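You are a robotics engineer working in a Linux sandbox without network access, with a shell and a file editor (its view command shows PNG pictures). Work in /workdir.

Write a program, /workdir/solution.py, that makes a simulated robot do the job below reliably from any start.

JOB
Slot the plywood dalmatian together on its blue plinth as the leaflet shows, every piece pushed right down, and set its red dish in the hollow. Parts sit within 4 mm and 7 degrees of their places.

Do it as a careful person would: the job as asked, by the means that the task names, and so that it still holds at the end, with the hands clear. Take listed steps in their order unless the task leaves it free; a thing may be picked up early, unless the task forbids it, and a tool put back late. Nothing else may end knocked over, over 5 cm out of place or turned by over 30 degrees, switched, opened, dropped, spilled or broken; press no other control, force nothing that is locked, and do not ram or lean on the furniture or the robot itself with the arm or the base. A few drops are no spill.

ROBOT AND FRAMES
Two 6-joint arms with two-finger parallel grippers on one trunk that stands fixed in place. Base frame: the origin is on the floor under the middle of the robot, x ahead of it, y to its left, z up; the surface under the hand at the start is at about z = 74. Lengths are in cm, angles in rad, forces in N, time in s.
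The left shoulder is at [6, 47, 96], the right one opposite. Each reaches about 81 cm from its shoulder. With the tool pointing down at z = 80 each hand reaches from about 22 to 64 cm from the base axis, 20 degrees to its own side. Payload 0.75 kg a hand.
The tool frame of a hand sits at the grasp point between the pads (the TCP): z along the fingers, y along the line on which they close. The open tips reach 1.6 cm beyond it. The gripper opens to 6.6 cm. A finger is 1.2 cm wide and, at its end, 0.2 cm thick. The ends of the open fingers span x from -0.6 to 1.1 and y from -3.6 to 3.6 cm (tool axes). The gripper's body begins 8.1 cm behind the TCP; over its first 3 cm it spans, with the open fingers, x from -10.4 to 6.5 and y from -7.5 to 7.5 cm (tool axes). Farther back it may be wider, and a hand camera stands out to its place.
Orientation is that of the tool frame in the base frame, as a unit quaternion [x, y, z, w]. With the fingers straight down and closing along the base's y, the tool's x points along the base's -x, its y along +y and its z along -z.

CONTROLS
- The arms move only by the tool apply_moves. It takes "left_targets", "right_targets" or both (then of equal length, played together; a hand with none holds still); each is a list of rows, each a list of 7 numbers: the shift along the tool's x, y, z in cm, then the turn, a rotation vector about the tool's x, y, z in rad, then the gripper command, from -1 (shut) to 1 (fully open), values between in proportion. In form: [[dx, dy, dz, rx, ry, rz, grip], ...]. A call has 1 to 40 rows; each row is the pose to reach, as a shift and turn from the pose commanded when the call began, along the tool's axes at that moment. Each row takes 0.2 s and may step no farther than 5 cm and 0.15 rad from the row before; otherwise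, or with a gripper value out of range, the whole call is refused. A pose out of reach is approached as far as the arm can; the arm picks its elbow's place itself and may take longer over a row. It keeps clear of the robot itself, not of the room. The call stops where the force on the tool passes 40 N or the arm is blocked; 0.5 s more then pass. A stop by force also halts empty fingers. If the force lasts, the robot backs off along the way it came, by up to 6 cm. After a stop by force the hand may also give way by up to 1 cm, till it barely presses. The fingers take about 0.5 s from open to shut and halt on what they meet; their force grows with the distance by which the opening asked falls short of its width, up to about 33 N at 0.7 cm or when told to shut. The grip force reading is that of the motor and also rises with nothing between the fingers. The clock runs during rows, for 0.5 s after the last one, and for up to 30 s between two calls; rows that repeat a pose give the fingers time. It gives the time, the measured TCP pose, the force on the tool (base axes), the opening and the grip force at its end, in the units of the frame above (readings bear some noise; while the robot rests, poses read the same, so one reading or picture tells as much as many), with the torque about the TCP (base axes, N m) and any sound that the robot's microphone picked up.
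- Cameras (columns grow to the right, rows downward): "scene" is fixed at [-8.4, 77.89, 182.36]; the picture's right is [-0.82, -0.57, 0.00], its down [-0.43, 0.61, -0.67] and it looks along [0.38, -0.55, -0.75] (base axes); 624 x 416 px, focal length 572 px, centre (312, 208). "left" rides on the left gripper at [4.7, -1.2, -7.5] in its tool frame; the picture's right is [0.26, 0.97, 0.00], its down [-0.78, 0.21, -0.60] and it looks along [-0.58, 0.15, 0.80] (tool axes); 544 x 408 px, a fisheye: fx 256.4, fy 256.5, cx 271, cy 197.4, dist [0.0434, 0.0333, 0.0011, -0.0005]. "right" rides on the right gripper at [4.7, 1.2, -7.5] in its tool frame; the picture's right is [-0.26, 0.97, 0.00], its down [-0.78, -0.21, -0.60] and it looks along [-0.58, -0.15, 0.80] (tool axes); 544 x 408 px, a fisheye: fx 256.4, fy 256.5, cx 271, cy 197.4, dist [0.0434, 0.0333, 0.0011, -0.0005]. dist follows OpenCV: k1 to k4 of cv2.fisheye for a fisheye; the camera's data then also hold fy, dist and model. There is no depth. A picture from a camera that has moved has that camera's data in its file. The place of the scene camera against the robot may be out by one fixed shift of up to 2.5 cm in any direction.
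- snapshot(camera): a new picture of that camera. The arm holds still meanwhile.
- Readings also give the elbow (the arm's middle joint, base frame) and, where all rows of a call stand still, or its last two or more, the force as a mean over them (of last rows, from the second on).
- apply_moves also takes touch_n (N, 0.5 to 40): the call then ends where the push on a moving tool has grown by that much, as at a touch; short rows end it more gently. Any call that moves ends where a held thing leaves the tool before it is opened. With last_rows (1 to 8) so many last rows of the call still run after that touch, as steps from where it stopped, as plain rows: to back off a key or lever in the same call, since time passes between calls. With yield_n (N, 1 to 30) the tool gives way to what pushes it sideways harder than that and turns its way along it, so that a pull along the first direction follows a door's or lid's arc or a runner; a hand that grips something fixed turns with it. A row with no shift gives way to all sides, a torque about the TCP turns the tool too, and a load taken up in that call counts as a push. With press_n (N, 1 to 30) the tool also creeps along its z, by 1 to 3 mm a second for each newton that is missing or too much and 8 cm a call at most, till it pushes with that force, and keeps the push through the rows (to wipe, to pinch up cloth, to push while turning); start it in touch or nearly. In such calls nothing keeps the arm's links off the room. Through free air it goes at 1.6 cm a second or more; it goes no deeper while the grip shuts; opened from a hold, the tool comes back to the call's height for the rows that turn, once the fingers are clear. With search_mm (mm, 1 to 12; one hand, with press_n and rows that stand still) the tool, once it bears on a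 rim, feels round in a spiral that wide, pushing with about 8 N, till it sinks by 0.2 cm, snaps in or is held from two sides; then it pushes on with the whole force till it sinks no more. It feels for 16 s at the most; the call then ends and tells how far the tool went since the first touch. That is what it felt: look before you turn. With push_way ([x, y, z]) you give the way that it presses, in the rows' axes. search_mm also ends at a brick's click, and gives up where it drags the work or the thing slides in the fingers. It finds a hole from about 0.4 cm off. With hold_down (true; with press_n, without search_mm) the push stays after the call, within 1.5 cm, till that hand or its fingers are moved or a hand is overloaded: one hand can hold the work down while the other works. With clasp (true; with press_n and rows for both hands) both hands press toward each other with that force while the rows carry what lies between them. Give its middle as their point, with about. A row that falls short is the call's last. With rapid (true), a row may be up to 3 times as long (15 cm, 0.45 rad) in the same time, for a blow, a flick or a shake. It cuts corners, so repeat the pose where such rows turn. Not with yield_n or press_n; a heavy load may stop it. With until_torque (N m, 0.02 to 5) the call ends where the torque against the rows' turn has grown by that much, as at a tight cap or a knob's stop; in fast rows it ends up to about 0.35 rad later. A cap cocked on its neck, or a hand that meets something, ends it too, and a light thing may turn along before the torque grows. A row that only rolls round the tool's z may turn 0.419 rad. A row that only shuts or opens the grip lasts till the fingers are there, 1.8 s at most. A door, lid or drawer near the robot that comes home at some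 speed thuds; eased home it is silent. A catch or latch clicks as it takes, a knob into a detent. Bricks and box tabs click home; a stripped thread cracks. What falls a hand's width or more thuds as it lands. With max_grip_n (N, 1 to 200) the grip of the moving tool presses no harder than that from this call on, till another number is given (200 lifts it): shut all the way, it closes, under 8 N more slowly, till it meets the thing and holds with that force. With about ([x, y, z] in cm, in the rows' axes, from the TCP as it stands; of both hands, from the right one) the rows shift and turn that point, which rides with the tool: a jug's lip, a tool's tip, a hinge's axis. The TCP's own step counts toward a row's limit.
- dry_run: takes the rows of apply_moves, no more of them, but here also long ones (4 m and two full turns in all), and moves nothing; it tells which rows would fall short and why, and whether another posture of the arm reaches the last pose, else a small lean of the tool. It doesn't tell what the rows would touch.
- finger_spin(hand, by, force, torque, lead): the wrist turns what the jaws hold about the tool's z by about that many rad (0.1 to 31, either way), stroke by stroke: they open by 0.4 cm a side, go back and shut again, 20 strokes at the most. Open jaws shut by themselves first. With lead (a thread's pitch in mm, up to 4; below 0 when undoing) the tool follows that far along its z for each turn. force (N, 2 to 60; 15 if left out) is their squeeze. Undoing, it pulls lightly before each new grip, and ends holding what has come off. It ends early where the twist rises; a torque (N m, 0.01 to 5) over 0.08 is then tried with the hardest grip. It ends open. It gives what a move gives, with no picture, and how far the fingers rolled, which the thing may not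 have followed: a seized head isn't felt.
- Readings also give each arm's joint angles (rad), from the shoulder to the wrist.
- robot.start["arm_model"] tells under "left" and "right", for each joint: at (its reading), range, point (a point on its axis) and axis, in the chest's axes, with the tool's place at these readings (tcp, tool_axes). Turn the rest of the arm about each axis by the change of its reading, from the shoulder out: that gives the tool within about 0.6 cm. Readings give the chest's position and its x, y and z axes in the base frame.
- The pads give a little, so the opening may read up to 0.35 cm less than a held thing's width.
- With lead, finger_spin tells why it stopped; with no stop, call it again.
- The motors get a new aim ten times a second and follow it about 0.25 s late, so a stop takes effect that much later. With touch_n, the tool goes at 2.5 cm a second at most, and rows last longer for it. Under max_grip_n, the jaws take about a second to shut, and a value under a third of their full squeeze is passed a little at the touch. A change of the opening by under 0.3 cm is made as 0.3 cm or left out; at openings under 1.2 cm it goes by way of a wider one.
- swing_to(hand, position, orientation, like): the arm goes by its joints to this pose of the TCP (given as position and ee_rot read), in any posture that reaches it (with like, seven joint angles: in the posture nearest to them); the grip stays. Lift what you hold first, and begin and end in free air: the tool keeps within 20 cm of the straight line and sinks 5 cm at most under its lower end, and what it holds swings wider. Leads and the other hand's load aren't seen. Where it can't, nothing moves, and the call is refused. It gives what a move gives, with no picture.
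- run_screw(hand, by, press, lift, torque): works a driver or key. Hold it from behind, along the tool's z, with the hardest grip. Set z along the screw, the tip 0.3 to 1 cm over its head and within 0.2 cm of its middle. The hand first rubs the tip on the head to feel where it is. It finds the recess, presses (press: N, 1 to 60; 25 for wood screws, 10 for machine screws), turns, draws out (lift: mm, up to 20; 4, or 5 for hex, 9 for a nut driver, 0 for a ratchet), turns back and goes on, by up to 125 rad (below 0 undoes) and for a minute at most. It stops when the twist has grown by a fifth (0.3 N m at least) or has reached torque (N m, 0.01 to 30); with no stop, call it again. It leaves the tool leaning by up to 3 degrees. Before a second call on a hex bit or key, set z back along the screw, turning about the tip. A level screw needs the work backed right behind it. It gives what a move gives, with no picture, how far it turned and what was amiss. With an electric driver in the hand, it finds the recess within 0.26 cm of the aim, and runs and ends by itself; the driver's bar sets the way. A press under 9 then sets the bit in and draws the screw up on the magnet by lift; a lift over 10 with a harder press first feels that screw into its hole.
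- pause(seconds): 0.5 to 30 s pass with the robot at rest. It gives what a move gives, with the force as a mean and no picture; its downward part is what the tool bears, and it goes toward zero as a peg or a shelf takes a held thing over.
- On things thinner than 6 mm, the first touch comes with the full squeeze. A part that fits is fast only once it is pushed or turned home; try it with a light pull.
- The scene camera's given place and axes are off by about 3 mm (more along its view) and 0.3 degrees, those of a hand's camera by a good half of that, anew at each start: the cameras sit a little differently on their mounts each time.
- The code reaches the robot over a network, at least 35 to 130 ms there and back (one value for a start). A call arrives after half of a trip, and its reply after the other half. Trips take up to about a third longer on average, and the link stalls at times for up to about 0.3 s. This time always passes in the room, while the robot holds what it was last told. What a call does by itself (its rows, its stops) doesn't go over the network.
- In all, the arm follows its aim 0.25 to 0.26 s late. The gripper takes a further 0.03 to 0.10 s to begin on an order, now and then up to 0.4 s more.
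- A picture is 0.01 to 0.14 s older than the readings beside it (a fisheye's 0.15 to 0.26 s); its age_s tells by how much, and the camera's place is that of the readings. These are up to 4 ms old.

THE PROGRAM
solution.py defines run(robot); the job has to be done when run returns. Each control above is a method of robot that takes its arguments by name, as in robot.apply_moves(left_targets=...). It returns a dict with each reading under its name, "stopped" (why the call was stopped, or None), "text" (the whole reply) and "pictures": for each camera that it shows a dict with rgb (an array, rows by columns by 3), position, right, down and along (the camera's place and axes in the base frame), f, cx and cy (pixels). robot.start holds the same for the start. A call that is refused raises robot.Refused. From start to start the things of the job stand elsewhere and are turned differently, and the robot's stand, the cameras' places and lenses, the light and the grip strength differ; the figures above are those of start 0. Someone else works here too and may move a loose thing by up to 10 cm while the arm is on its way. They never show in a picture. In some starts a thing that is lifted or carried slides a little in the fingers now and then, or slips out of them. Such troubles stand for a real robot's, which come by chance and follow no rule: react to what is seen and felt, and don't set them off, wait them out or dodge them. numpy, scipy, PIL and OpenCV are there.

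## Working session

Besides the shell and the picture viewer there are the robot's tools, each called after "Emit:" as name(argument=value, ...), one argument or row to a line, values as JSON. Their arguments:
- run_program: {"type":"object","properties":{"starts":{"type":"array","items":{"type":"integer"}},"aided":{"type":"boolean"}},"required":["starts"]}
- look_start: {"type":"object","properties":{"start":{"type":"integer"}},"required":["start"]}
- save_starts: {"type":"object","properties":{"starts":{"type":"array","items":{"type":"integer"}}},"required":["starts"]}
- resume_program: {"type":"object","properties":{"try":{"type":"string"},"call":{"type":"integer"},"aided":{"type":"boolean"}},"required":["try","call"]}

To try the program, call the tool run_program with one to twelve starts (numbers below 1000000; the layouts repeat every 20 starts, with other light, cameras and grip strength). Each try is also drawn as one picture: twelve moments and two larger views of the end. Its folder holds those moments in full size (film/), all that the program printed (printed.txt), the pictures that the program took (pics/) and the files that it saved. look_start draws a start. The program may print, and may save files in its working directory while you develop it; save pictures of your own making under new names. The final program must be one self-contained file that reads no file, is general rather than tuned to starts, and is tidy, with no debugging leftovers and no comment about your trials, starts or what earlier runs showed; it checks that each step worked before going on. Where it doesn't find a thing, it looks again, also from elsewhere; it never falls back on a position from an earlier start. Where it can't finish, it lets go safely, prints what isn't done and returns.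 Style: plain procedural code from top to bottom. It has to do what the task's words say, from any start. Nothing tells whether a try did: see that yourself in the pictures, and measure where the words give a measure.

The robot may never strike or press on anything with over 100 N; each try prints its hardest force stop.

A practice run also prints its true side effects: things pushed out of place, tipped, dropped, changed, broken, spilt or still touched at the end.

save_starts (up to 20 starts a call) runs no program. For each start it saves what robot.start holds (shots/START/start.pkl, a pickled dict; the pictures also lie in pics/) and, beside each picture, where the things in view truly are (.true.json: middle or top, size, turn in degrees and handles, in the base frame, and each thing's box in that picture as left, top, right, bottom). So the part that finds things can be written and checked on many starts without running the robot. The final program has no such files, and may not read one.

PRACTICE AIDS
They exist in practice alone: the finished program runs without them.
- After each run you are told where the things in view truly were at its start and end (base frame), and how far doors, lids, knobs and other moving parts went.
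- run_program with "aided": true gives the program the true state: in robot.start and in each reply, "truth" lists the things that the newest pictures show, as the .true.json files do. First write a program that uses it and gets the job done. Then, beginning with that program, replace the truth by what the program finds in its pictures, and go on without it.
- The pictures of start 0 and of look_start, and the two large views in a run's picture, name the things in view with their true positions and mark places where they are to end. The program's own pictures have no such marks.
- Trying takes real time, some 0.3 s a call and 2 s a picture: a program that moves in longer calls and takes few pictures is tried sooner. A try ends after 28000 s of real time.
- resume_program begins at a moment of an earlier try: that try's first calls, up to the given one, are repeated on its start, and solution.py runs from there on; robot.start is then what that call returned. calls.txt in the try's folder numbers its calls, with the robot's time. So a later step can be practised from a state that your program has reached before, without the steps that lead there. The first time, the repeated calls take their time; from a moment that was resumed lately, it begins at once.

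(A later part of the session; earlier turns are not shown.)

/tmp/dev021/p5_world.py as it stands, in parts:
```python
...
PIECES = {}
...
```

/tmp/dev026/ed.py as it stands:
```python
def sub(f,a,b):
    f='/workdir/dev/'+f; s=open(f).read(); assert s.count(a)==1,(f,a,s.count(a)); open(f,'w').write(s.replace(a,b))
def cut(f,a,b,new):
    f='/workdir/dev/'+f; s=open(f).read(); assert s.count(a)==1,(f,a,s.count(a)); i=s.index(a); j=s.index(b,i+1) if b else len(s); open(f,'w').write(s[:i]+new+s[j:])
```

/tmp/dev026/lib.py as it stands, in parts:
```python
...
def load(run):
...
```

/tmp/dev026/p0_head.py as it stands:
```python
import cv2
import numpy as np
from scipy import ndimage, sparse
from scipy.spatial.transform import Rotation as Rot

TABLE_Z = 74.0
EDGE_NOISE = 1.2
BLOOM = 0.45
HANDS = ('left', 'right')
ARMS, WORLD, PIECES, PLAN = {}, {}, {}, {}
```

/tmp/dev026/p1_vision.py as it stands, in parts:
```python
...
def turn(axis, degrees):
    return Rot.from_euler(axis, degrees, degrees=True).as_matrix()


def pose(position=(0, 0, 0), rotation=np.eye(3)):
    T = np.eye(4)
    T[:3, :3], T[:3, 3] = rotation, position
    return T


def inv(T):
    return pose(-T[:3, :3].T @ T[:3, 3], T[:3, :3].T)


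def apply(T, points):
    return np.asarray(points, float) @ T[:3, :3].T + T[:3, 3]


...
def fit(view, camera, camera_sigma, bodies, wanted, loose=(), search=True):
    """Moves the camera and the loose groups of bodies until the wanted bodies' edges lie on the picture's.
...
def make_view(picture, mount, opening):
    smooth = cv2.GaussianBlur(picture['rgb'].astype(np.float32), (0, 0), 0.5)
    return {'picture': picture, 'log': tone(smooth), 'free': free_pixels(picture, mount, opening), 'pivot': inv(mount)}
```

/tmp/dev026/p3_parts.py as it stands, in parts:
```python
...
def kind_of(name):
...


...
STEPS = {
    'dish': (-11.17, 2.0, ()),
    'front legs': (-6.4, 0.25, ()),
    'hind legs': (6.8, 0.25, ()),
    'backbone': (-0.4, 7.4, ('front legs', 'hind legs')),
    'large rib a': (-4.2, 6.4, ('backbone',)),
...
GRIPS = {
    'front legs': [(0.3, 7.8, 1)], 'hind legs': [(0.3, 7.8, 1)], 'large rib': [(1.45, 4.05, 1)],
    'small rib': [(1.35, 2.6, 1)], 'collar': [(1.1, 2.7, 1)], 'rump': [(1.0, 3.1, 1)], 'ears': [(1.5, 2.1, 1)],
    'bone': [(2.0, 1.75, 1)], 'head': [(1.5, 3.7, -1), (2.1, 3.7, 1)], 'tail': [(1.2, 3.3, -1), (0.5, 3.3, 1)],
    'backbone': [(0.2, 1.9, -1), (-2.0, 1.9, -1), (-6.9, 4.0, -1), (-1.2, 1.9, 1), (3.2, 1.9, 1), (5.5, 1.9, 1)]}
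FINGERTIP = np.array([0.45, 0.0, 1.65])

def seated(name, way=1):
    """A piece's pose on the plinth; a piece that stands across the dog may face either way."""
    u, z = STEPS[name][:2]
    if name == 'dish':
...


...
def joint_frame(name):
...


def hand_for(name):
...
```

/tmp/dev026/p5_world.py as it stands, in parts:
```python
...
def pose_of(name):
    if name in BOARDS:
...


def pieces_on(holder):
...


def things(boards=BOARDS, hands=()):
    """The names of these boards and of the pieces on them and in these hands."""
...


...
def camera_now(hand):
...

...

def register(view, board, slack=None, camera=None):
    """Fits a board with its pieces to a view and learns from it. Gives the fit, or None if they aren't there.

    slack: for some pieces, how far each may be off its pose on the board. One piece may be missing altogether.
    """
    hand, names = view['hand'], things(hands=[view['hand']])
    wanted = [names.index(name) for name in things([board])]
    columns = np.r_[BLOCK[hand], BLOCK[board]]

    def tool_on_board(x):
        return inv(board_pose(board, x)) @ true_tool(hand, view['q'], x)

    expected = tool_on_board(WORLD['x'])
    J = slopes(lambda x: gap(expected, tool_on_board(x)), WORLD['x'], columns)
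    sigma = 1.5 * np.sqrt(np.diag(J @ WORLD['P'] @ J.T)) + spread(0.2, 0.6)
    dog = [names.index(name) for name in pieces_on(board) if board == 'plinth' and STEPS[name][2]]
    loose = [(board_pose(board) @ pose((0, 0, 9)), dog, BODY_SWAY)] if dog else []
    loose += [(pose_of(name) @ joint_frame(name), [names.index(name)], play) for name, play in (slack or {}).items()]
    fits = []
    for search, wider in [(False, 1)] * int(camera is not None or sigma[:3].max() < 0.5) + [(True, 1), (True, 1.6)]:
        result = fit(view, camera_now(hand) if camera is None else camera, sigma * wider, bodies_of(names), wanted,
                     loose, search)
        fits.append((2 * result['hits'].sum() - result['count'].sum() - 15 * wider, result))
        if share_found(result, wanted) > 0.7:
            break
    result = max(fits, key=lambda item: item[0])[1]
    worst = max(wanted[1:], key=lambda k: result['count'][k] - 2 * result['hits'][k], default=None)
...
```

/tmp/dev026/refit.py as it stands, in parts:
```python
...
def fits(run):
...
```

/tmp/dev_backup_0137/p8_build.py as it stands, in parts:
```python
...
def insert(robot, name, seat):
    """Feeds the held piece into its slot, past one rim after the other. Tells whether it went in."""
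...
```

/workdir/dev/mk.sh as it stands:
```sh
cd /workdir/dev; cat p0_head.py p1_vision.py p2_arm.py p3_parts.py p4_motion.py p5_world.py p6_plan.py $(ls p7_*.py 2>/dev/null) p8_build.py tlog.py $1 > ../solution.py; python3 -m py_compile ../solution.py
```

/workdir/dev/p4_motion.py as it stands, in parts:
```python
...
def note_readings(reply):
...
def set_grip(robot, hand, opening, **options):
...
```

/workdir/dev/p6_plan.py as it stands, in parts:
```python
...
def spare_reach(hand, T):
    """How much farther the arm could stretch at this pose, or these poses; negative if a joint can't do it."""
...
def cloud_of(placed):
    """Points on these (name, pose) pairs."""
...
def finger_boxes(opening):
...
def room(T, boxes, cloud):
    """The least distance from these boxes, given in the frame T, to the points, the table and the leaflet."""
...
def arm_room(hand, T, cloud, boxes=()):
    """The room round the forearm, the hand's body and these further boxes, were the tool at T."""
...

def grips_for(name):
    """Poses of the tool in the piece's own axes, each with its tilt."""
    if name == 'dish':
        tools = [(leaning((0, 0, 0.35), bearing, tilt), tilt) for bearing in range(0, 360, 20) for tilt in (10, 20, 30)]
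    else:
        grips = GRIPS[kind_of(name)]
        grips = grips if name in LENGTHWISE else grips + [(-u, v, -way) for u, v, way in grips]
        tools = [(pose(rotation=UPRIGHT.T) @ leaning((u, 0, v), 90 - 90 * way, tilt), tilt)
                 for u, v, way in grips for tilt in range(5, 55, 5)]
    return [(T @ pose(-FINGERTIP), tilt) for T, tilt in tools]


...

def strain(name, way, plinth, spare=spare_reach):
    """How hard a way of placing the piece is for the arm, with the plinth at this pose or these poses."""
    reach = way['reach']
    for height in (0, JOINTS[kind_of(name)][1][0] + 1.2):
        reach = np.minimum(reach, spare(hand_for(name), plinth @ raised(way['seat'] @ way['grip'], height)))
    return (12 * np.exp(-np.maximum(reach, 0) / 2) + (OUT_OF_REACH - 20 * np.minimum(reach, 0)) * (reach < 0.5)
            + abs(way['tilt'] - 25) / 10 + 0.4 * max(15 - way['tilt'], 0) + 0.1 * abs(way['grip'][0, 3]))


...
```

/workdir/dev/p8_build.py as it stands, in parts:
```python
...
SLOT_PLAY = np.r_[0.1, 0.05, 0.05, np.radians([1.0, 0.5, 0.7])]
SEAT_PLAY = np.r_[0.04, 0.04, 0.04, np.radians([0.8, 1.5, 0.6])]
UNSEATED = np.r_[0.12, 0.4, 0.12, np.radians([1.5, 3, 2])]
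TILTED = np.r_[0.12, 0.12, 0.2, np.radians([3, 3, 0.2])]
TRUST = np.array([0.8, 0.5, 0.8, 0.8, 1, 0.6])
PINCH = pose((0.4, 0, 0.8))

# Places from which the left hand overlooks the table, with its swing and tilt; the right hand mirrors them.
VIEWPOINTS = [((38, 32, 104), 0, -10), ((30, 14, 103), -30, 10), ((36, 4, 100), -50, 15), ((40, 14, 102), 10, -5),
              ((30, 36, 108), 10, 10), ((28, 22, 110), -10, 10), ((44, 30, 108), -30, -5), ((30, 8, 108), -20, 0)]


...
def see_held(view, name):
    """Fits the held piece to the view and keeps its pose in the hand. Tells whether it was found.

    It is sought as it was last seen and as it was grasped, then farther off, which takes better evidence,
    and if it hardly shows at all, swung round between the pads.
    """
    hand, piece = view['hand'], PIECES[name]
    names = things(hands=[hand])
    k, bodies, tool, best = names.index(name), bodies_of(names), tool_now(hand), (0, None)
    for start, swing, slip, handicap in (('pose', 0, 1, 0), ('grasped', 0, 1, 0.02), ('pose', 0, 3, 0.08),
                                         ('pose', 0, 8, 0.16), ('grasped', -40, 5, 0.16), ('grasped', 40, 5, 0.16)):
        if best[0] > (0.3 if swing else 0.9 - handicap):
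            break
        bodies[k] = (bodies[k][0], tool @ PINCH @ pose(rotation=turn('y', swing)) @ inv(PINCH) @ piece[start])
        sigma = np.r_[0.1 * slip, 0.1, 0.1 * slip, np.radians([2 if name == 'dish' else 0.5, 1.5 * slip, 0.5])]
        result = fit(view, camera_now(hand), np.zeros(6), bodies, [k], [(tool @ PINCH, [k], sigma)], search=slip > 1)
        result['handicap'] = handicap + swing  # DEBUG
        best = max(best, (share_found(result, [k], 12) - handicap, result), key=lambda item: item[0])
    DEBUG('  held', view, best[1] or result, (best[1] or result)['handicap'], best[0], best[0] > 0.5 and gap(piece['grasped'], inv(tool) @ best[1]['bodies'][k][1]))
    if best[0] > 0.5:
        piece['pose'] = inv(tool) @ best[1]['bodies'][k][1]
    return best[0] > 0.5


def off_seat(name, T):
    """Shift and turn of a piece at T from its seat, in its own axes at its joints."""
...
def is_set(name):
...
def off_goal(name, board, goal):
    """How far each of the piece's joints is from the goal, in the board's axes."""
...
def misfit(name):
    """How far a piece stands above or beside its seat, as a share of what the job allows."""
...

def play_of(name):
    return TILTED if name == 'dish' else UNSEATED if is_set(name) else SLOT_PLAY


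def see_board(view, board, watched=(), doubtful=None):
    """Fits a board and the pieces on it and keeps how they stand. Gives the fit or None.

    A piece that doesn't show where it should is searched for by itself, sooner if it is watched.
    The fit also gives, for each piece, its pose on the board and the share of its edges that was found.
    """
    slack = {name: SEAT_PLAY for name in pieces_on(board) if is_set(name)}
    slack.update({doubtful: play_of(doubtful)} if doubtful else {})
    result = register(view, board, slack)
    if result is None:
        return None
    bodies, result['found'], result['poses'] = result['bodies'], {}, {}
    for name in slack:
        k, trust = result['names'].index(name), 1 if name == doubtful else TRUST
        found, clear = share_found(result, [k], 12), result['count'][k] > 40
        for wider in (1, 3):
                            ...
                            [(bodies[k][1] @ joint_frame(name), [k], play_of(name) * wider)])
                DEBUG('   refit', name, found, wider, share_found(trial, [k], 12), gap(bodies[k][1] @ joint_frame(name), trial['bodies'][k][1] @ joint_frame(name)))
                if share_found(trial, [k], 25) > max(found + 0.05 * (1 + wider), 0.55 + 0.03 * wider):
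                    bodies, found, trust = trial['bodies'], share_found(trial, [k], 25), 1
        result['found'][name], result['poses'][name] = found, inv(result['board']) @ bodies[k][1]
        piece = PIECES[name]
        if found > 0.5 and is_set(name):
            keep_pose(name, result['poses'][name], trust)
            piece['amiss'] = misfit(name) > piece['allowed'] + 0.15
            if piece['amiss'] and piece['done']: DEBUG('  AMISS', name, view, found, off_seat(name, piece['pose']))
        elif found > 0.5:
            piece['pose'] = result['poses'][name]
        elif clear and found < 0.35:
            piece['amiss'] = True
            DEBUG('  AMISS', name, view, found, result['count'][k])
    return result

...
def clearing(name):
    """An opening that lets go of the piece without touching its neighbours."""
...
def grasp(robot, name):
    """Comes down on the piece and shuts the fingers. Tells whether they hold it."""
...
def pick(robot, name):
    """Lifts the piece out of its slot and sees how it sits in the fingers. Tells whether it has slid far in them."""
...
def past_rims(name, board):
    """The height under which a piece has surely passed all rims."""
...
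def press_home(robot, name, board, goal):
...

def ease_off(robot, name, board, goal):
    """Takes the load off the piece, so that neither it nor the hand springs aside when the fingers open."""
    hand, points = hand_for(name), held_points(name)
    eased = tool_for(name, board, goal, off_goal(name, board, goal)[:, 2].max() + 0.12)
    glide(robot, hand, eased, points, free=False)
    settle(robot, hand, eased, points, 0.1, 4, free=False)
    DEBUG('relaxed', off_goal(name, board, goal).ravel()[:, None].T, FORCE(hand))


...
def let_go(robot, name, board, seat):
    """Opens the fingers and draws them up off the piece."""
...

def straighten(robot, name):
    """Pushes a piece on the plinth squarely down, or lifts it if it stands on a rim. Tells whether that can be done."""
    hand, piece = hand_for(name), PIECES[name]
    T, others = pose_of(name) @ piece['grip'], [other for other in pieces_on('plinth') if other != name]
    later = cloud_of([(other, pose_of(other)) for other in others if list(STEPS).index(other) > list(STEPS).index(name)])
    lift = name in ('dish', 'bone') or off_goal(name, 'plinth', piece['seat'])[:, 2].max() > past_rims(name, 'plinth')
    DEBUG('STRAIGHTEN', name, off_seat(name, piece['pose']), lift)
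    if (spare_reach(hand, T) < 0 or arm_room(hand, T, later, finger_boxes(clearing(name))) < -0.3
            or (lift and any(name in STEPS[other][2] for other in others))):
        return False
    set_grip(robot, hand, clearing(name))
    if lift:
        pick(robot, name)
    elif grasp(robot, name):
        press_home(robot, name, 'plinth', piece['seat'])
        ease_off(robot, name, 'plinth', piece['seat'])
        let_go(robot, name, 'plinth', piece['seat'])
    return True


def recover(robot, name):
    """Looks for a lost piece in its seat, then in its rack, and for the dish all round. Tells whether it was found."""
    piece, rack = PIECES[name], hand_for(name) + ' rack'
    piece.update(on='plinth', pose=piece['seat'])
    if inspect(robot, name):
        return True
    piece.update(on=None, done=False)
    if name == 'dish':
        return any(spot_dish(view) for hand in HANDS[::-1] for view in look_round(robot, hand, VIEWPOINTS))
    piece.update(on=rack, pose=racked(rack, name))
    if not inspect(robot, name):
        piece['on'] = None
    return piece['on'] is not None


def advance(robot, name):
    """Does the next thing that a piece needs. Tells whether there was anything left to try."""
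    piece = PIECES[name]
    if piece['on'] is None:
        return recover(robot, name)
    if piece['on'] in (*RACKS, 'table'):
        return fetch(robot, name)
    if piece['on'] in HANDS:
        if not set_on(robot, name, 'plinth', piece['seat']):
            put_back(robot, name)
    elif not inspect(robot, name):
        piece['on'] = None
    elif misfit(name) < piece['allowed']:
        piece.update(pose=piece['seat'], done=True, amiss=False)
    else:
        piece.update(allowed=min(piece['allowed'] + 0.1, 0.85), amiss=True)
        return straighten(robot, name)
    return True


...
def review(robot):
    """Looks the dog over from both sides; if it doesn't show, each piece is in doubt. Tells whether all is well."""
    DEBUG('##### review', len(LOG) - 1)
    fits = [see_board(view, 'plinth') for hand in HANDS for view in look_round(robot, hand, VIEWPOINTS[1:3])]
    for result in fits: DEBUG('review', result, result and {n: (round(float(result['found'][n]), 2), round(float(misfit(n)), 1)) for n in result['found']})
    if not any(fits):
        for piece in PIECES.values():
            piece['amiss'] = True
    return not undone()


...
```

```bash
cd /workdir; cat /tmp/gather.py /tmp/prof.py /tmp/pa.py; cat /tmp/rel.py
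```

```text
import pickle,sys,glob,numpy as np
from multiprocessing import Pool
src=''.join(open(f'/workdir/dev/{f}').read() for f in ['p0_head.py','p1_vision.py','p2_arm.py','p3_parts.py'])
exec(src)
def one(d):
    L=pickle.load(open(d+'/log.pkl','rb')); F=pickle.load(open(d+'/fits.pkl','rb'))
    T=open(d+'/debug.txt').read(); s=T[T.index('survey'):].split(']]')[1].split()
    last={}
    for f in F:
        if f['sigma'].any() and f['i']>18 and np.allclose(f['pivot'],inv(f['mount'])):
            k=f['i']; sc=2*f['hits'].sum()-f['count'].sum()
            if k not in last or sc>last[k][0]: last[k]=(sc,f)
    fs=[f for _,f in last.values() if f['count'].sum()>40]
    sh=np.array([f['hits'].sum()/f['count'].sum() for f in fs])
    rng=np.random.default_rng(0); order=np.argsort(sh)
    pick=set(order[:5])|set(rng.permutation(len(fs))[:9])
    items=[]
    for j in sorted(pick):
        f=fs[j]; items.append(dict(run=d[14:],f={k:v for k,v in f.items() if k not in('pixel','hit')},pic=L[f['i']][1]['pictures'][f['hand']],ends=(float(s[0]),float(s[1])),share=sh[j]))
    print(d[14:],len(fs),np.round(np.percentile(sh,[0,5,25,50]),2),flush=True)
    return items
if __name__=='__main__':
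    ds=sorted(sum([glob.glob(f'/workdir/runs/{a}_*') for a in sys.argv[1:]],[]))
    pickle.dump(sum(Pool(2).map(one,ds),[]),open('/tmp/bench.pkl','wb'))
import pickle,sys,glob,numpy as np
from multiprocessing import Pool
src=''.join(open(f'/workdir/dev/{f}').read() for f in ['p0_head.py','p1_vision.py','p2_arm.py','p3_parts.py'])
src=src.replace("'scatter': scatter, 'worth': worth}","'scatter': scatter, 'worth': worth, 'label': label}")
exec(src)
B=pickle.load(open('/tmp/bench.pkl','rb'))
def prof(view,cam,bodies,wanted):
    e=seen_edges(view,cam,bodies,wanted)
    if len(e['owner'])<12: return None
    pixel=edge_motion(view,cam,bodies,e,[])[0]
    s=np.arange(-4,4.1,0.5); n=e['normal']; line=pixel[:,None]+n[:,None]*s[:,None]; side=n[:,None,::-1]*(0.8,-0.8)
    sm=cv2.GaussianBlur(view['picture']['rgb'].astype(np.float32),(0,0),0.5)
    rgb=(read_at(sm,line+side)+read_at(sm,line-side))/2
    return dict(rgb=rgb.astype(np.float32),label=e['label'],worth=e['worth'],owner=e['owner'],normal=n,pixel=pixel)
def one(k):
    it=B[k]; f=it['f']; WORLD.update(front=it['ends'][0],back=it['ends'][1])
    view=make_view(it['pic'],f['mount'],f['opening']); b=[(SHAPES[n],T) for n,T in f['bodies']]
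    r=fit(view,f['out'],f['sigma'],b,f['wanted'],f['loose'],False)
    rng=np.random.default_rng(k); d=unit(rng.standard_normal(3)*(1,1,0.3))*1.3
    return dict(run=it['run'],i=f['i'],share=r['hits'].sum()/max(r['count'].sum(),1),names=[n for n,_ in f['bodies']],true=prof(view,r['camera'],r['bodies'],f['wanted']),false=prof(view,pose(d)@r['camera'],r['bodies'],f['wanted']))
if __name__=='__main__':
    pickle.dump(Pool(2).map(one,range(len(B))),open('/tmp/prof.pkl','wb'))
import pickle,numpy as np
src=''.join(open(f'/workdir/dev/{f}').read() for f in ['p0_head.py','p1_vision.py'])
exec(src)
P=[p for p in pickle.load(open('/tmp/prof.pkl','rb')) if p['true']]
np.set_printoptions(precision=2,suppress=True,linewidth=200)
for run in sorted({p['run'] for p in P}):
    out=[]
    for a,b in (('cut','wood'),('cut','white'),('mat','blue'),('spot','white')):
        C=[];W=[];O=[]
        for p in P:
            if p['run']!=run: continue
            t=p['true']; l=t['label']; T=tone(t['rgb'])
            for sgn,(x,y) in ((1,(a,b)),(-1,(b,a))):
                m=(l[:,0]==LABEL[x])&(l[:,1]==LABEL[y])&(l[:,2]==LABEL[x])&(l[:,3]==LABEL[y])
                ch=sgn*(T[m,4:]-T[m,:-4]); k=np.linalg.norm(ch,axis=2)[:,3:-3].argmax(1)+3
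                C.append(ch[np.arange(m.sum()),k]); O.append((k-6)*0.5*sgn)
        C=np.concatenate(C); O=np.concatenate(O)
        out.append(f"{np.median(C,0)} o{np.mean(O):+.2f}" if len(C)>10 else '-')
    print(run.ljust(13),' '.join(out))
for a,b in (('cut','wood'),('cut','white'),('mat','blue'),('spot','white')): print(a,b,(LOG_COLOURS[LABEL[b]]-LOG_COLOURS[LABEL[a]])*SHARPNESS)
import glob,pickle,sys,re,numpy as np
name=sys.argv[1]; hand='left' if name=='ears' else 'right'
for d in sorted(sum([glob.glob(f'/workdir/runs/{a}_*') for a in sys.argv[2:]],[])):
    try: L=pickle.load(open(d+'/log.pkl','rb'))
    except: continue
    T=open(d+'/debug.txt').read()
    if '===== '+name not in T: continue
    seg=T[T.rindex('===== '+name):]
    seg=seg[:seg.find('#####')] if '#####' in seg else seg
    m=re.search(r'relaxed \[\[(.*?)\]\]',seg); p=re.search(r'placed #(\d+)',seg)
    if not (m and p): continue
    dog=re.findall(r'  dog #(\d+) \S+ \[\[(.*?)\]\] \[\[(.*?)\]\]',seg[:m.start()])
    i=int(p.group(1))
    def state(j):
        last={}
        for t,r,c in L[max(0,j-30):j+1]:
            for x in r.get('truth',[]): last[x['name'].split()[-1] if 'legs' not in x['name'] else x['name']]=x
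        pl=last['plinth']; a=np.radians(pl['yaw']); o={}
        for n in ('head',name,'collar','backbone'):
            v=np.array(last[n]['centre'])-pl['centre']; o[n]=(-v[0]*np.sin(a)+v[1]*np.cos(a),last[n]['tilt'])
        t=np.array(L[j][1].get(hand+'_position',[0,0,0]))-pl['centre']
        return o,-t[0]*np.sin(a)+t[1]*np.cos(a)
    j=i
    while not (L[j][0]=='apply_moves' and L[j][1][hand+'_gripper_width']<0.6): j-=1
    (a,side),(b,_),(c,_),(e,_)=state(j),state(i),state(int(dog[0][0])-1),state(int(dog[1][0])-1)
    sh=float(dog[-1][1].split()[1]); rel=float(m.group(1).split()[1])
    est=float(dog[1][1].split()[1])*0+float(dog[1][2].split()[1])
    print(d[14:].ljust(13),f"side {side:+.1f} head0 {c['head'][0]:+.2f} t{c['head'][1]} est {float(dog[0][1].split()[1]):+.2f} | above: true {e[name][0]:+.2f} t{e[name][1]} est {est:+.2f} | release: est {sh+rel:+.2f} true {a[name][0]:+.2f} t{a[name][1]} head {a['head'][0]:+.2f} t{a['head'][1]} est {sh:+.2f} | after {b[name][0]:+.2f} head {b['head'][0]:+.2f} t{b['head'][1]}")
```

```bash
cd /workdir; rm -rf /tmp/dev028; cp -r dev /tmp/dev028; cat > /tmp/e1.py <<'EOF'
import sys; sys.path.insert(0,'/workdir/dev')
from ed import *
# kinematic tree
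sub('p5_world.py','''def register(view, board, slack=None, camera=None):''','''def with_load(name):
    """A piece and, if it stands on the backbone, all that is slotted into it and so leans with it."""
    if PIECES[name]['on'] != 'plinth' or name == 'backbone' or not STEPS[name][2]:
        return [name]
    return [name] + [top for other in pieces_on('plinth') if name in STEPS[other][2] for top in with_load(other)]


def loose_group(names, name, T, play):
    return T @ joint_frame(name), [names.index(other) for other in with_load(name)], play


def register(view, board, slack=None, camera=None):''')
sub('p5_world.py','''    loose += [(pose_of(name) @ joint_frame(name), [names.index(name)], play) for name, play in (slack or {}).items()]
''','''    loose += [loose_group(names, name, pose_of(name), slack[name]) for name in STEPS if name in (slack or ())]
''')
sub('p8_build.py','''SEAT_PLAY = np.r_[0.04, 0.04, 0.04, np.radians([0.8, 1.5, 0.6])]
''','''SEAT_PLAY = np.r_[0.04, 0.04, 0.04, np.radians([0.8, 1.5, 0.6])]
NECK_PLAY = np.r_[0.04, 0.04, 0.04, np.radians([1.4, 1.5, 1.4])]
''')
sub('p8_build.py','''    slack = {name: SEAT_PLAY for name in pieces_on(board) if is_set(name)}
''','''    slack = {name: NECK_PLAY if name in ('collar', 'head') else SEAT_PLAY for name in pieces_on(board) if is_set(name)}
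''')
cut('p8_build.py','''    for start, swing, slip, handicap in (''','''        result['handicap']''','''    for start, swing, cm, degrees, handicap in SLIDES:
        if best[0] > (0.3 if swing else 0.95 - handicap):
            break
        bodies[k] = (bodies[k][0], tool @ PINCH @ pose(rotation=turn('y', swing)) @ inv(PINCH) @ piece[start])
        sigma = np.r_[cm, 0.1, cm, np.radians([2 if name == 'dish' else 0.5, degrees, 0.5])]
        result = fit(view, camera_now(hand), np.zeros(6), bodies, [k], [(tool @ PINCH, [k], sigma)], degrees > 2)
''')
sub('p8_build.py','''PINCH = pose((0.4, 0, 0.8))
''','''PINCH = pose((0.4, 0, 0.8))

# How a held piece is sought: from which pose, swung how far, within what shift and turn, and at what handicap.
SLIDES = [('pose', 0, 0.1, 1.5, 0), ('grasped', 0, 0.1, 1.5, 0.02), ('pose', 0, 0.1, 6, 0.04), ('pose', 0, 0.3, 6, 0.1),
          ('pose', 0, 0.8, 12, 0.16), ('grasped', -40, 0.5, 7.5, 0.16), ('grasped', 40, 0.5, 7.5, 0.16)]
''')
EOF
python3 /tmp/e1.py; for r in 023_start4 026_start19 026_start29 028_start106 028_start108 026_start18; do echo $r; grep -n "review" runs/$r/debug.txt | cut -c1-60; python3 - <<EOF
import glob
print(sorted(int(f.split('_')[-1][:-4]) for f in glob.glob('/workdir/runs/$r/state_*.pkl'))[-4:])
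EOF
done; cat dev/t9.py
```

```text
023_start4
525:##### review 590
526:review #592 [916/977] {'hind legs': (0.0, 0.1), 'front l
527:review #594 [1411/1573] {'hind legs': (0.95, 0.0), 'fron
528:review #597 [810/993] {'hind legs': (0.0, 0.0), 'front l
529:review #599 [950/1008] {'hind legs': (0.94, 0.0), 'front
[485, 512, 538, 556]
026_start19
512:##### review 639
513:review [611/674] {'hind legs': (0.0, 0.1), 'front legs':
514:review [1332/1500] {'hind legs': (0.94, 0.1), 'front leg
515:review [516/657] {'hind legs': (0.11, 0.1), 'front legs'
516:review [1069/1119] {'hind legs': (0.92, 0.1), 'front leg
[523, 555, 582, 604]
026_start29
453:##### review 512
454:review [1006/1104] {'hind legs': (0.9, 0.0), 'front legs
455:review [957/1070] {'hind legs': (0.89, 0.0), 'front legs
456:review [1037/1144] {'hind legs': (0.93, 0.0), 'front leg
457:review [939/1000] {'hind legs': (0.93, 0.0), 'front legs
[380, 405, 435, 473]
028_start106
469:##### review 521
479:review [1362/1573] {'hind legs': (0.91, 0.1), 'front leg
480:review [471/551] {'hind legs': (0.0, 0.1), 'front legs':
481:review [750/894] {'hind legs': (0.92, 0.1), 'front legs'
482:review [883/952] {'hind legs': (0.93, 0.1), 'front legs'
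[404, 430, 468, 489]
028_start108
511:##### review 543
513:review [1342/1481] {'hind legs': (0.96, 0.1), 'front leg
514:review [509/576] {'hind legs': (0.0, 0.1), 'front legs':
515:review [921/1104] {'hind legs': (0.8, 0.1), 'front legs'
516:review [728/821] {'hind legs': (0.87, 0.1), 'front legs'
[484, 486, 488, 511]
026_start18
[437, 464, 489, 508]

def STEP(name): DEBUG('#####',name,len(LOG)-1)
def main(robot):
    D='/workdir/runs/026_start18/'
    a,w,p=pickle.load(open(D+'state_508.pkl','rb')); ARMS.update(a); WORLD.update(w); PIECES.update(p)
    L=pickle.load(open(D+'log.pkl','rb')); F=pickle.load(open(D+'fits.pkl','rb'))
    i=[k for k in (533,546) if abs(L[k][1]['left_position'][2]-robot.start['left_position'][2])<0.1][0]
    way=best_way('ears'); f=[f for f in F if f['i']==528][0]
    held=inv(f['camera']@inv(f['mount']))@f['bodies'][f['wanted'][0]][1]
    PIECES['ears'].update(grip=way['grip'],seat=way['seat'],on='left',pose=held,grasped=held,misses=1)
    note_readings(robot.start); LAST.update(robot.start)
    for h in HANDS: ARMS[h]['command']=L[i+1][2][h]
    ARMS['left']['grip']=0; WORLD['hand']='left'
    DEBUG('resume',i,gap(inv(held),way['grip']))
    for _ in range(2): see_board(take_view(robot,'left'),'plinth')
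    if i==533:
        DEBUG('aim',aim(robot,'ears','plinth',way['seat'],0.95)); regain(robot,'left','plinth',7)
    assemble(robot); review(robot)
    for hand in HANDS: park(robot,hand)
    DEBUG('DONE',undone())
```

```bash
cd /workdir; cat > /tmp/rv.py <<'EOF'
import pickle,sys,glob,re,numpy as np,os
from multiprocessing import Pool
D=os.environ.get('D','/workdir/dev')
src=''.join(open(f'{D}/{f}').read() for f in ['p0_head.py','p1_vision.py','p2_arm.py','p3_parts.py','p4_motion.py','p5_world.py','p6_plan.py','p7_push.py','p8_build.py'])
exec(src)
def DEBUG(*a): pass
exec(os.environ.get('X',''))
def one(d):
    T=open(d+'/debug.txt').read()
    if '##### review' not in T or '##### ears' not in T: return ''
    L=pickle.load(open(d+'/log.pkl','rb'))
    s=int(re.findall(r'##### ears (\d+)',T)[0]); r0=int(re.findall(r'##### review (\d+)',T)[0])
    a,w,p=pickle.load(open(f'{d}/state_{s}.pkl','rb')); ARMS.update(a); WORLD.update(w); PIECES.update(p)
    seg=T[T.index('##### ears'):T.index('##### review')]
    if 'PUSH' in seg: return d[14:]+' push'
    pl=[int(x) for x in re.findall(r'placed #(\d+)',seg)][-1]
    F=pickle.load(open(d+'/fits.pkl','rb')); f=[f for f in F if f['i']==pl][0]
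    b=dict(f['bodies']); E=inv(b['plinth'])@b['ears']
    seat=min((seated('ears',w) for w in (1,-1)),key=lambda S:np.abs(S-E).sum())
    PIECES['ears'].update(on='plinth',pose=seat,seat=seat,done=True)
    idx=[pl]+[i for i in range(r0+1,len(L)) if L[i][0].startswith('snap')][:4]
    out=[]
    for i in idx:
        j=i
        while L[j][0].startswith('snap'): j-=1
        note_readings(L[j][1]); hand=[f for f in F if f['i']==i][0]['hand']
        view=dict(make_view(L[i][1]['pictures'][hand],ARMS[hand]['mount'],ARMS[hand]['opening']),hand=hand,q=ARMS[hand]['q'])
        r=see_board(view,'plinth',*((['ears'],'ears') if i==pl else ()))
        if r is None: out.append('   None    '); continue
        y=lambda n,P:apply(P,(1.53,5,0) if n=='head' else (0,1.95,0))[1]
        out.append(f"{y('head',PIECES['head']['pose']):+.2f}/{y('ears',PIECES['ears']['pose']):+.2f}")
    last={}
    for t,r,c in L[-14:]:
        for x in r.get('truth',[]): last[x['name'].split()[-1]]=x
    p=last['plinth']; an=np.radians(p['yaw']); v=np.array(last['ears']['centre'])-p['centre']
    return f"{d[14:]:13s} true {-v[0]*np.sin(an)+v[1]*np.cos(an):+.2f} t{last['head']['tilt']}  "+'  '.join(out)
if __name__=='__main__':
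    ds=sorted(sum([glob.glob(f'/workdir/runs/{a}') for a in sys.argv[1:]],[]))
    for o in Pool(2).map(one,ds): print(o)
EOF
R="023_start4 026_start19 026_start29 028_start106 028_start108 028_start10[0-4] 028_start11[02] 026_start1[1-5]"; time D=/tmp/dev028 python3 /tmp/rv.py $R; echo; python3 /tmp/rv.py $R
```

```text
023_start4    true -0.51 t4  -0.17/-0.11  -0.20/-0.13  -0.21/-0.15  -0.24/-0.18  -0.24/-0.18
026_start11   true +0.12 t1  +0.06/+0.06  +0.06/+0.04  +0.07/+0.06  +0.07/+0.06  +0.05/+0.05
026_start12   true -0.02 t0  +0.05/+0.03  +0.05/+0.03  +0.05/+0.02  +0.05/+0.02  +0.06/+0.02
026_start13   true +0.06 t0  +0.00/+0.00  -0.01/+0.00  -0.02/-0.00  -0.00/+0.02  -0.00/+0.02
026_start14   true -0.01 t0  +0.00/+0.01  -0.03/-0.01  -0.05/-0.03  +0.00/+0.00  +0.00/+0.00
026_start15   true +0.08 t0  +0.07/+0.04  +0.02/+0.03  +0.02/+0.03  +0.04/+0.03  +0.05/+0.03
026_start19   true -0.57 t4  -0.11/-0.12  -0.12/-0.12  -0.21/-0.15  -0.24/-0.20  -0.28/-0.17
026_start29   true -0.49 t3  -0.29/-0.09  -0.30/-0.11  -0.27/-0.11  -0.24/-0.10  -0.24/-0.10
028_start100  true -0.04 t0  -0.04/-0.03  -0.07/-0.07  -0.04/-0.07  -0.06/-0.07  -0.07/-0.09
028_start101  true -0.03 t0  -0.01/+0.01  -0.04/-0.01  -0.04/-0.01  +0.00/+0.01  +0.00/+0.01
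028_start102  true +0.12 t0  +0.04/+0.03  +0.04/+0.03  +0.02/+0.03  +0.04/+0.03  +0.05/+0.05
028_start103  true +0.08 t0  +0.07/+0.04  +0.03/+0.02  +0.04/+0.02  +0.06/+0.05  +0.06/+0.05
028_start104  true -0.07 t0  -0.01/-0.02  -0.03/-0.04  -0.04/-0.03  -0.03/-0.03  -0.02/-0.03
028_start106  true -0.56 t5  -0.22/-0.11  -0.24/-0.33  -0.30/-0.29  -0.33/-0.30  -0.32/-0.28
028_start108  true -0.47 t4  -0.20/-0.10  -0.28/-0.31  -0.28/-0.27  -0.27/-0.24  -0.27/-0.24
028_start110  true +0.05 t0  +0.04/+0.00  +0.03/-0.00  +0.01/+0.01  +0.02/+0.02  +0.04/+0.03
028_start112  true +0.18 t0  +0.04/+0.01  +0.04/+0.01  +0.05/+0.02  +0.05/+0.02  +0.07/+0.05

023_start4    true -0.51 t4  -0.33/-0.41  -0.38/-0.44  -0.37/-0.40  -0.32/-0.33  -0.32/-0.33
026_start11   true +0.12 t1  +0.08/+0.10  +0.08/+0.08  +0.08/+0.08  +0.08/+0.08  +0.05/+0.05
026_start12   true -0.02 t0  +0.09/+0.09  +0.09/+0.09  +0.06/+0.04  +0.06/+0.04  +0.04/+0.02
026_start13   true +0.06 t0  +0.05/+0.04  +0.03/+0.03  +0.04/+0.04  +0.01/+0.01  +0.01/+0.01
026_start14   true -0.01 t0  -0.02/-0.01  -0.04/-0.03  -0.05/-0.05  +0.02/+0.02  +0.02/+0.02
026_start15   true +0.08 t0  +0.07/+0.04  +0.03/+0.02  +0.03/+0.02  +0.06/+0.05  +0.07/+0.05
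026_start19   true -0.57 t4  -0.31/-0.41  -0.28/-0.36  -0.35/-0.41  -0.36/-0.38  -0.35/-0.37
026_start29   true -0.49 t3  -0.32/-0.15  -0.35/-0.21  -0.33/-0.21  -0.27/-0.18  -0.27/-0.18
028_start100  true -0.04 t0  -0.05/-0.04  -0.09/-0.09  -0.06/-0.08  -0.09/-0.10  -0.09/-0.10
028_start101  true -0.03 t0  -0.03/-0.05  -0.07/-0.08  -0.07/-0.08  +0.03/+0.03  +0.03/+0.03
028_start102  true +0.12 t0  +0.04/+0.02  +0.04/+0.02  +0.03/+0.02  +0.08/+0.02  +0.07/+0.05
028_start103  true +0.08 t0  +0.06/+0.01  +0.03/-0.01  +0.05/+0.02  +0.10/+0.09  +0.10/+0.09
028_start104  true -0.07 t0  -0.03/-0.05  -0.06/-0.08  -0.05/-0.05  -0.02/-0.02  -0.01/-0.02
028_start106  true -0.56 t5  -0.40/-0.46  -0.43/-0.46  -0.40/-0.41  -0.43/-0.42  -0.43/-0.43
028_start108  true -0.47 t4  -0.33/-0.36  -0.34/-0.36  -0.35/-0.35  -0.34/-0.33  -0.34/-0.33
028_start110  true +0.05 t0  +0.01/-0.04  -0.01/-0.05  +0.00/-0.02  +0.05/+0.04  +0.07/+0.06
028_start112  true +0.18 t0  +0.07/+0.05  +0.07/+0.05  +0.07/+0.06  +0.07/+0.06  +0.10/+0.08
real	1m5.226s
user	2m2.073s
sys	0m1.829s
```

```bash
cd /workdir; python3 /tmp/fin.py 026 028
```

```text
026_start11   back -0.30 +0.02 85.9 t0 | bone -12.72 +0.19 93.5 t1 | coll -8.61 +0.10 89.1 t3 | ears -8.91 +0.12 94.2 t1 | head -10.52 +0.13 92.5 t1 | tail 9.62 -0.07 88.9 t1
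026_start12   back -0.40 -0.01 86.0 t0 | bone -12.91 +0.05 93.5 t0 | coll -8.81 -0.01 89.2 t3 | ears -9.10 -0.02 94.2 t0 | head -10.61 +0.03 92.5 t0 | tail 9.50 +0.03 89.1 t0
026_start13   back -0.31 -0.06 86.0 t0 | bone -12.83 -0.01 93.5 t0 | coll -8.68 +0.01 89.1 t0 | ears -9.08 +0.06 94.2 t0 | head -10.61 -0.02 92.5 t0 | tail 9.59 -0.03 89.1 t0
026_start14   back -0.32 -0.00 86.0 t0 | bone -12.84 -0.03 93.5 t0 | coll -8.73 -0.00 89.1 t1 | ears -9.04 -0.01 94.2 t0 | head -10.63 -0.02 92.5 t0 | tail 9.46 -0.02 89.1 t1
026_start15   back -0.41 -0.01 86.0 t0 | bone -13.00 +0.13 93.5 t0 | coll -8.81 +0.08 89.1 t0 | ears -9.22 +0.08 94.2 t0 | head -10.75 +0.12 92.5 t0 | tail 9.53 -0.05 89.1 t0
026_start16   back -0.32 +0.01 86.0 t0 | bone -12.95 -0.18 93.5 t0 | coll -8.71 -0.10 89.1 t0 | ears -9.12 -0.12 94.2 t0 | head -10.67 -0.15 92.5 t0 | tail 9.53 +0.13 89.1 t1
026_start17   back -0.41 -0.04 86.0 t0 | bone -12.87 -0.32 93.5 t0 | coll -8.79 -0.11 89.1 t2 | ears -9.17 -0.25 94.2 t0 | head -10.65 -0.26 92.5 t0 | tail 9.46 +0.04 89.1 t0
026_start18   back -0.41 -0.06 86.0 t0 | bone -12.88 -0.38 93.5 t4 | coll -8.74 -0.04 89.2 t3 | ears -9.88 +27.06 76.1 t0 | head -10.66 -0.27 92.5 t4 | tail 9.43 -0.12 89.1 t0
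026_start19   back -0.40 +0.06 85.9 t1 | bone -13.05 -0.57 93.3 t4 | coll -8.83 -0.12 89.0 t4 | ears -9.20 -0.57 94.0 t4 | head -10.70 -0.43 92.3 t4 | tail 9.44 +0.13 89.1 t1
026_start20   back -0.40 +0.08 86.0 t0 | bone -12.91 -0.08 93.5 t0 | coll -8.81 -0.06 89.2 t2 | ears -9.11 -0.08 94.2 t0 | head -10.61 -0.16 92.5 t0 | tail 9.50 +0.20 89.1 t0
026_start29   back -0.40 -0.03 86.0 t0 | bone -12.90 -0.53 93.5 t3 | coll -8.82 -0.17 89.2 t3 | ears -9.09 -0.49 94.2 t3 | head -10.70 -0.43 92.5 t3 | tail 9.43 +0.12 89.1 t0
026_start5    back -0.36 -0.04 86.0 t0 | bone -12.98 -0.12 93.5 t0 | coll -8.77 -0.09 89.1 t0 | ears -9.08 -0.04 94.2 t0 | head -10.69 -0.09 92.5 t0 | tail 9.48 -0.06 89.1 t0
028_start100  back -0.41 +0.07 86.0 t0 | bone -12.83 +0.00 93.5 t0 | coll -8.72 -0.01 89.1 t0 | ears -9.12 -0.04 94.2 t0 | head -10.63 +0.06 92.5 t0 | tail 9.51 +0.16 89.1 t0
028_start101  back -0.30 +0.04 86.0 t0 | bone -12.84 -0.11 93.5 t0 | coll -8.68 +0.01 89.1 t0 | ears -9.09 -0.03 94.2 t0 | head -10.62 -0.12 92.5 t0 | tail 9.60 +0.06 89.1 t2
028_start102  back -0.40 +0.08 86.0 t0 | bone -12.92 +0.12 93.5 t0 | coll -8.81 +0.04 89.1 t1 | ears -9.12 +0.12 94.2 t0 | head -10.62 +0.04 92.5 t0 | tail 9.51 +0.10 89.1 t0
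028_start103  back -0.36 -0.00 86.0 t0 | bone -12.90 +0.15 93.5 t0 | coll -8.77 +0.09 89.1 t1 | ears -9.13 +0.08 94.2 t0 | head -10.65 +0.12 92.5 t0 | tail 9.54 +0.00 89.1 t0
028_start104  back -0.41 -0.04 86.0 t0 | bone -12.97 -0.07 93.5 t0 | coll -8.81 -0.02 89.2 t2 | ears -9.12 -0.07 94.2 t0 | head -10.64 -0.04 92.5 t0 | tail 9.52 +0.01 89.1 t0
028_start106  back -0.40 -0.01 86.0 t0 | bone -12.89 -0.53 93.5 t5 | coll -8.80 -0.15 89.2 t3 | ears -9.09 -0.56 94.2 t5 | head -10.69 -0.39 92.5 t5 | tail 9.40 +0.06 89.1 t0
028_start107  back 3.40 -31.59 78.4 t0 | bone -2.92 -16.71 76.7 t0 | coll -7.87 -32.32 77.7 t1 | ears 20.87 +42.78 77.3 t0 | head 2.41 -21.98 78.5 t0 | tail -3.48 -27.90 78.5 t0
028_start108  back -0.44 +0.07 86.0 t0 | bone -12.92 -0.50 93.5 t4 | coll -8.73 -0.16 89.2 t4 | ears -9.06 -0.47 94.2 t4 | head -10.67 -0.33 92.5 t4 | tail 9.56 +0.20 89.1 t2
028_start109  back -0.40 -0.01 86.0 t0 | bone -12.81 +0.15 93.5 t0 | coll -8.71 +0.10 89.2 t3 | ears -9.11 +0.08 94.2 t0 | head -10.61 +0.13 92.5 t0 | tail 9.41 -0.17 89.1 t0
028_start110  back -0.39 +0.08 86.0 t0 | bone -12.91 +0.17 93.5 t0 | coll -8.75 +0.07 89.2 t2 | ears -9.16 +0.05 94.2 t0 | head -10.67 +0.14 92.5 t0 | tail 9.47 -0.01 89.1 t0
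028_start112  back -0.40 -0.01 86.0 t0 | bone -12.92 +0.35 93.5 t0 | coll -8.71 +0.10 89.1 t1 | ears -9.11 +0.18 94.2 t0 | head -10.61 +0.23 92.5 t0 | tail 9.51 -0.17 89.1 t0
028_start118  back -0.40 +0.03 86.0 t0 | bone -3.31 -14.40 76.7 t0 | coll -8.81 +0.12 89.1 t0 | ears 1.42 +48.92 77.3 t0 | head 4.22 -14.23 78.5 t0 | tail 4.47 -20.66 78.2 t58
```

```bash
cd /workdir; cat > /tmp/e2.py <<'EOF'
import sys; sys.path.insert(0,'/workdir/dev')
from ed import *
sub('p3_parts.py','''FINGERTIP = np.array''','''
# The head's slots for the bone and the ears, and the grips that stay free once those are in.
HEAD_SLOTS = np.array([(-2.27, 4.34, 0), (1.53, 5.0, 0)])
LATE_GRIPS = {'head': [(2.9, 4.4, 1), (0.2, 4.2, -1)]}
FINGERTIP = np.array''')
sub('p6_plan.py','''def grips_for(name):''','''def grips_for(name, table=GRIPS):''')
sub('p6_plan.py','''        grips = GRIPS[kind_of(name)]
''','''        grips = table.get(kind_of(name), [])
''')
sub('p6_plan.py','''def strain(name, way, plinth''','''def regrip(name):
    """A grip on a set piece that the arm reaches clear of the pieces set after it, or None."""
    hand, order, best = hand_for(name), list(STEPS), (-0.3, None)
    others = [(other, pose_of(other)) for other in things() if other != name]
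    later = cloud_of([(other, T) for other, T in others if other in order[order.index(name):] and is_set(other)])
    for grip, tilt in [(PIECES[name]['grip'], 25)] + (grips_for(name, LATE_GRIPS) if name in LATE_GRIPS else []):
        T = pose_of(name) @ grip
        if spare_reach(hand, T) > 0:
            free = min(room(T, finger_boxes(clearing(name)), later), arm_room(hand, T, cloud_of(others)) + 0.3, 0.6)
            best = max(best, (free - abs(tilt - 25) / 100, grip), key=lambda item: item[0])
    return best[1]


def strain(name, way, plinth''')
sub('p6_plan.py','''        grips = table.get(kind_of(name), [])
''','''        grips = table[kind_of(name)]
''')
sub('p8_build.py','''def play_of(name):''','''def fault(name):
    """A piece's misfit; for the head also how far it would carry the bone and the ears off to one side."""
    aside = np.abs(apply(PIECES[name]['pose'], HEAD_SLOTS)[:, 1]).max() if name == 'head' else 0
    return max(misfit(name), aside / 0.33)


def play_of(name):''')
sub('p8_build.py','''piece['amiss'] = misfit(name) > piece['allowed'] + 0.15''','''piece['amiss'] = fault(name) > piece['allowed'] + 0.15''')
sub('p8_build.py','''    elif misfit(name) < piece['allowed']:''','''    elif fault(name) < piece['allowed']:''')
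sub('p8_build.py','''round(float(misfit(n)), 1)''','''round(float(fault(n)), 1)''')
cut('p8_build.py','''def straighten(robot, name):''','''def recover(''','''def straighten(robot, name):
    """Pushes a piece on the plinth squarely down, or lifts it if it stands on a rim. Tells whether that can be done."""
    piece, grip = PIECES[name], regrip(name)
    height = off_goal(name, 'plinth', piece['seat'])[:, 2].max()
    lift = name in ('dish', 'bone') or height > past_rims(name, 'plinth')
    DEBUG('STRAIGHTEN', name, off_seat(name, piece['pose']), fault(name), lift, grip is not None and grip[:3, 3])
    if grip is None or (lift and any(name in STEPS[other][2] for other in pieces_on('plinth'))):
        return False
    piece['grip'] = grip
    set_grip(robot, hand_for(name), clearing(name))
    if lift:
        pick(robot, name)
    elif grasp(robot, name):
        if height > 0.12:
            press_home(robot, name, 'plinth', piece['seat'])
        ease_off(robot, name, 'plinth', piece['seat'])
        let_go(robot, name, 'plinth', piece['seat'])
    return True


''')
sub('p8_build.py','''                ease_off(robot, name, board, goal)
                return True''','''                ease_off(robot, name, board, pose((goal[0, 3] - seat[0, 3], 0, 0)) @ seat)
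                return True''')
EOF
python3 /tmp/e2.py; cat > /tmp/rg.py <<'EOF'
exec(open('/tmp/rv.py').read().split('def one')[0])
np.set_printoptions(precision=2,suppress=True)
for d in sorted(glob.glob('/workdir/runs/02[368]_*')):
    T=open(d+'/debug.txt').read()
    if '##### ears' not in T: continue
    s=int(re.findall(r'##### ears (\d+)',T)[0])
    a,w,p=pickle.load(open(f'{d}/state_{s}.pkl','rb')); ARMS.update(a); WORLD.update(w); PIECES.update(p)
    PIECES['ears'].update(on='plinth',pose=seated('ears'))
    g=regrip('head'); others=[(o,pose_of(o)) for o in things() if o!='head']; later=cloud_of([(o,pose_of(o)) for o in ('bone','ears')])
    def info(g):
        T=pose_of('head')@g
        return f"tip {apply(g,FINGERTIP)[:2]} tilt {np.degrees(np.arccos(-T[2,2])):.0f} fing {room(T,finger_boxes(2),later):.2f} arm {arm_room('right',T,cloud_of(others)):.1f} reach {spare_reach('right',T):.1f}"
    print(d[14:].ljust(13),info(PIECES['head']['grip']),'->',g is not None and info(g))
EOF
python3 /tmp/rg.py
```

```text
023_start0    tip [2.1 3.7] tilt 25 fing -0.07 arm 6.9 reach 7.0 -> tip [2.9 4.4] tilt 25 fing 0.62 arm 7.8 reach 7.2
023_start1    tip [1.5 3.7] tilt 20 fing -0.48 arm 5.2 reach 10.7 -> tip [2.9 4.4] tilt 25 fing 0.68 arm 7.9 reach 4.0
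023_start10   tip [1.5 3.7] tilt 15 fing -0.50 arm 5.4 reach 10.3 -> tip [2.9 4.4] tilt 25 fing 0.68 arm 7.9 reach 1.4
023_start2    tip [1.5 3.7] tilt 25 fing -0.42 arm 4.9 reach 13.3 -> tip [2.9 4.4] tilt 25 fing 0.65 arm 7.9 reach 3.5
023_start3    tip [1.5 3.7] tilt 25 fing -0.42 arm 4.9 reach 19.8 -> tip [2.9 4.4] tilt 25 fing 0.64 arm 7.9 reach 4.3
023_start4    tip [1.5 3.7] tilt 20 fing -0.47 arm 5.2 reach 14.7 -> tip [2.9 4.4] tilt 25 fing 0.65 arm 7.9 reach 3.8
023_start6    tip [2.1 3.7] tilt 25 fing -0.07 arm 6.9 reach 6.5 -> tip [2.9 4.4] tilt 25 fing 0.63 arm 7.9 reach 6.8
023_start7    tip [1.5 3.7] tilt 20 fing -0.46 arm 5.2 reach 17.1 -> tip [2.9 4.4] tilt 25 fing 0.63 arm 7.9 reach 3.8
023_start8    tip [1.5 3.7] tilt 25 fing -0.42 arm 4.9 reach 22.5 -> tip [0.2 4.2] tilt 25 fing 0.32 arm 6.0 reach 23.4
023_start9    tip [1.5 3.7] tilt 20 fing -0.47 arm 5.2 reach 10.2 -> tip [2.9 4.4] tilt 25 fing 0.68 arm 7.9 reach 4.5
026_start11   tip [2.1 3.7] tilt 50 fing 0.23 arm 5.6 reach 5.5 -> tip [2.9 4.4] tilt 25 fing 0.62 arm 7.9 reach 0.8
026_start12   tip [2.1 3.7] tilt 25 fing -0.06 arm 6.9 reach 7.9 -> tip [2.9 4.4] tilt 25 fing 0.61 arm 7.9 reach 8.3
026_start13   tip [1.5 3.7] tilt 20 fing -0.46 arm 5.2 reach 13.3 -> tip [2.9 4.4] tilt 25 fing 0.59 arm 7.8 reach 5.1
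026_start14   tip [1.5 3.7] tilt 25 fing -0.44 arm 4.9 reach 16.3 -> tip [2.9 4.4] tilt 25 fing 0.68 arm 7.9 reach 3.2
026_start15   tip [1.5 3.7] tilt 15 fing -0.49 arm 5.4 reach 9.0 -> tip [2.9 4.4] tilt 25 fing 0.62 arm 7.9 reach 0.8
026_start16   tip [1.5 3.7] tilt 25 fing -0.43 arm 4.9 reach 19.0 -> tip [2.9 4.4] tilt 25 fing 0.60 arm 7.8 reach 1.9
026_start17   tip [1.5 3.7] tilt 20 fing -0.48 arm 5.2 reach 10.2 -> tip [0.2 4.2] tilt 25 fing 0.36 arm 6.0 reach 13.0
026_start18   tip [1.5 3.7] tilt 20 fing -0.47 arm 5.2 reach 11.7 -> tip [2.9 4.4] tilt 25 fing 0.69 arm 7.9 reach 4.2
026_start19   tip [1.5 3.7] tilt 15 fing -0.48 arm 5.4 reach 9.9 -> tip [2.9 4.4] tilt 25 fing 0.59 arm 7.8 reach 0.9
026_start20   tip [1.5 3.7] tilt 26 fing -0.34 arm 5.0 reach 18.5 -> tip [2.9 4.4] tilt 25 fing 0.55 arm 7.9 reach 2.0
026_start29   tip [1.5 3.7] tilt 20 fing -0.47 arm 5.1 reach 10.2 -> tip [2.9 4.4] tilt 25 fing 0.64 arm 7.9 reach 4.8
026_start5    tip [1.5 3.7] tilt 25 fing -0.44 arm 4.9 reach 19.6 -> tip [2.9 4.4] tilt 25 fing 0.66 arm 7.9 reach 4.2
028_start100  tip [1.5 3.7] tilt 25 fing -0.43 arm 4.9 reach 14.0 -> tip [0.2 4.2] tilt 25 fing 0.35 arm 6.0 reach 14.9
028_start101  tip [1.5 3.7] tilt 25 fing -0.43 arm 4.9 reach 11.9 -> tip [2.9 4.4] tilt 25 fing 0.67 arm 7.9 reach 3.4
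028_start102  tip [1.5 3.7] tilt 25 fing -0.41 arm 5.0 reach 13.0 -> tip [2.9 4.4] tilt 25 fing 0.63 arm 7.9 reach 2.9
028_start103  tip [1.5 3.7] tilt 25 fing -0.41 arm 5.0 reach 18.1 -> tip [2.9 4.4] tilt 25 fing 0.62 arm 7.9 reach 2.8
028_start104  tip [1.5 3.7] tilt 20 fing -0.48 arm 5.2 reach 12.6 -> tip [2.9 4.4] tilt 25 fing 0.72 arm 7.9 reach 2.5
028_start106  tip [1.5 3.7] tilt 25 fing -0.43 arm 4.9 reach 13.1 -> tip [0.2 4.2] tilt 25 fing 0.36 arm 6.0 reach 14.0
028_start108  tip [1.5 3.7] tilt 25 fing -0.42 arm 4.9 reach 21.4 -> tip [0.2 4.2] tilt 25 fing 0.31 arm 6.0 reach 22.4
028_start109  tip [1.5 3.7] tilt 20 fing -0.46 arm 5.2 reach 10.0 -> tip [2.9 4.4] tilt 25 fing 0.60 arm 7.8 reach 5.0
028_start110  tip [1.5 3.7] tilt 20 fing -0.47 arm 5.2 reach 10.6 -> tip [2.9 4.4] tilt 25 fing 0.66 arm 7.9 reach 1.2
028_start112  tip [2.1 3.7] tilt 25 fing -0.09 arm 6.9 reach 7.3 -> tip [2.9 4.4] tilt 25 fing 0.60 arm 7.8 reach 7.7
```

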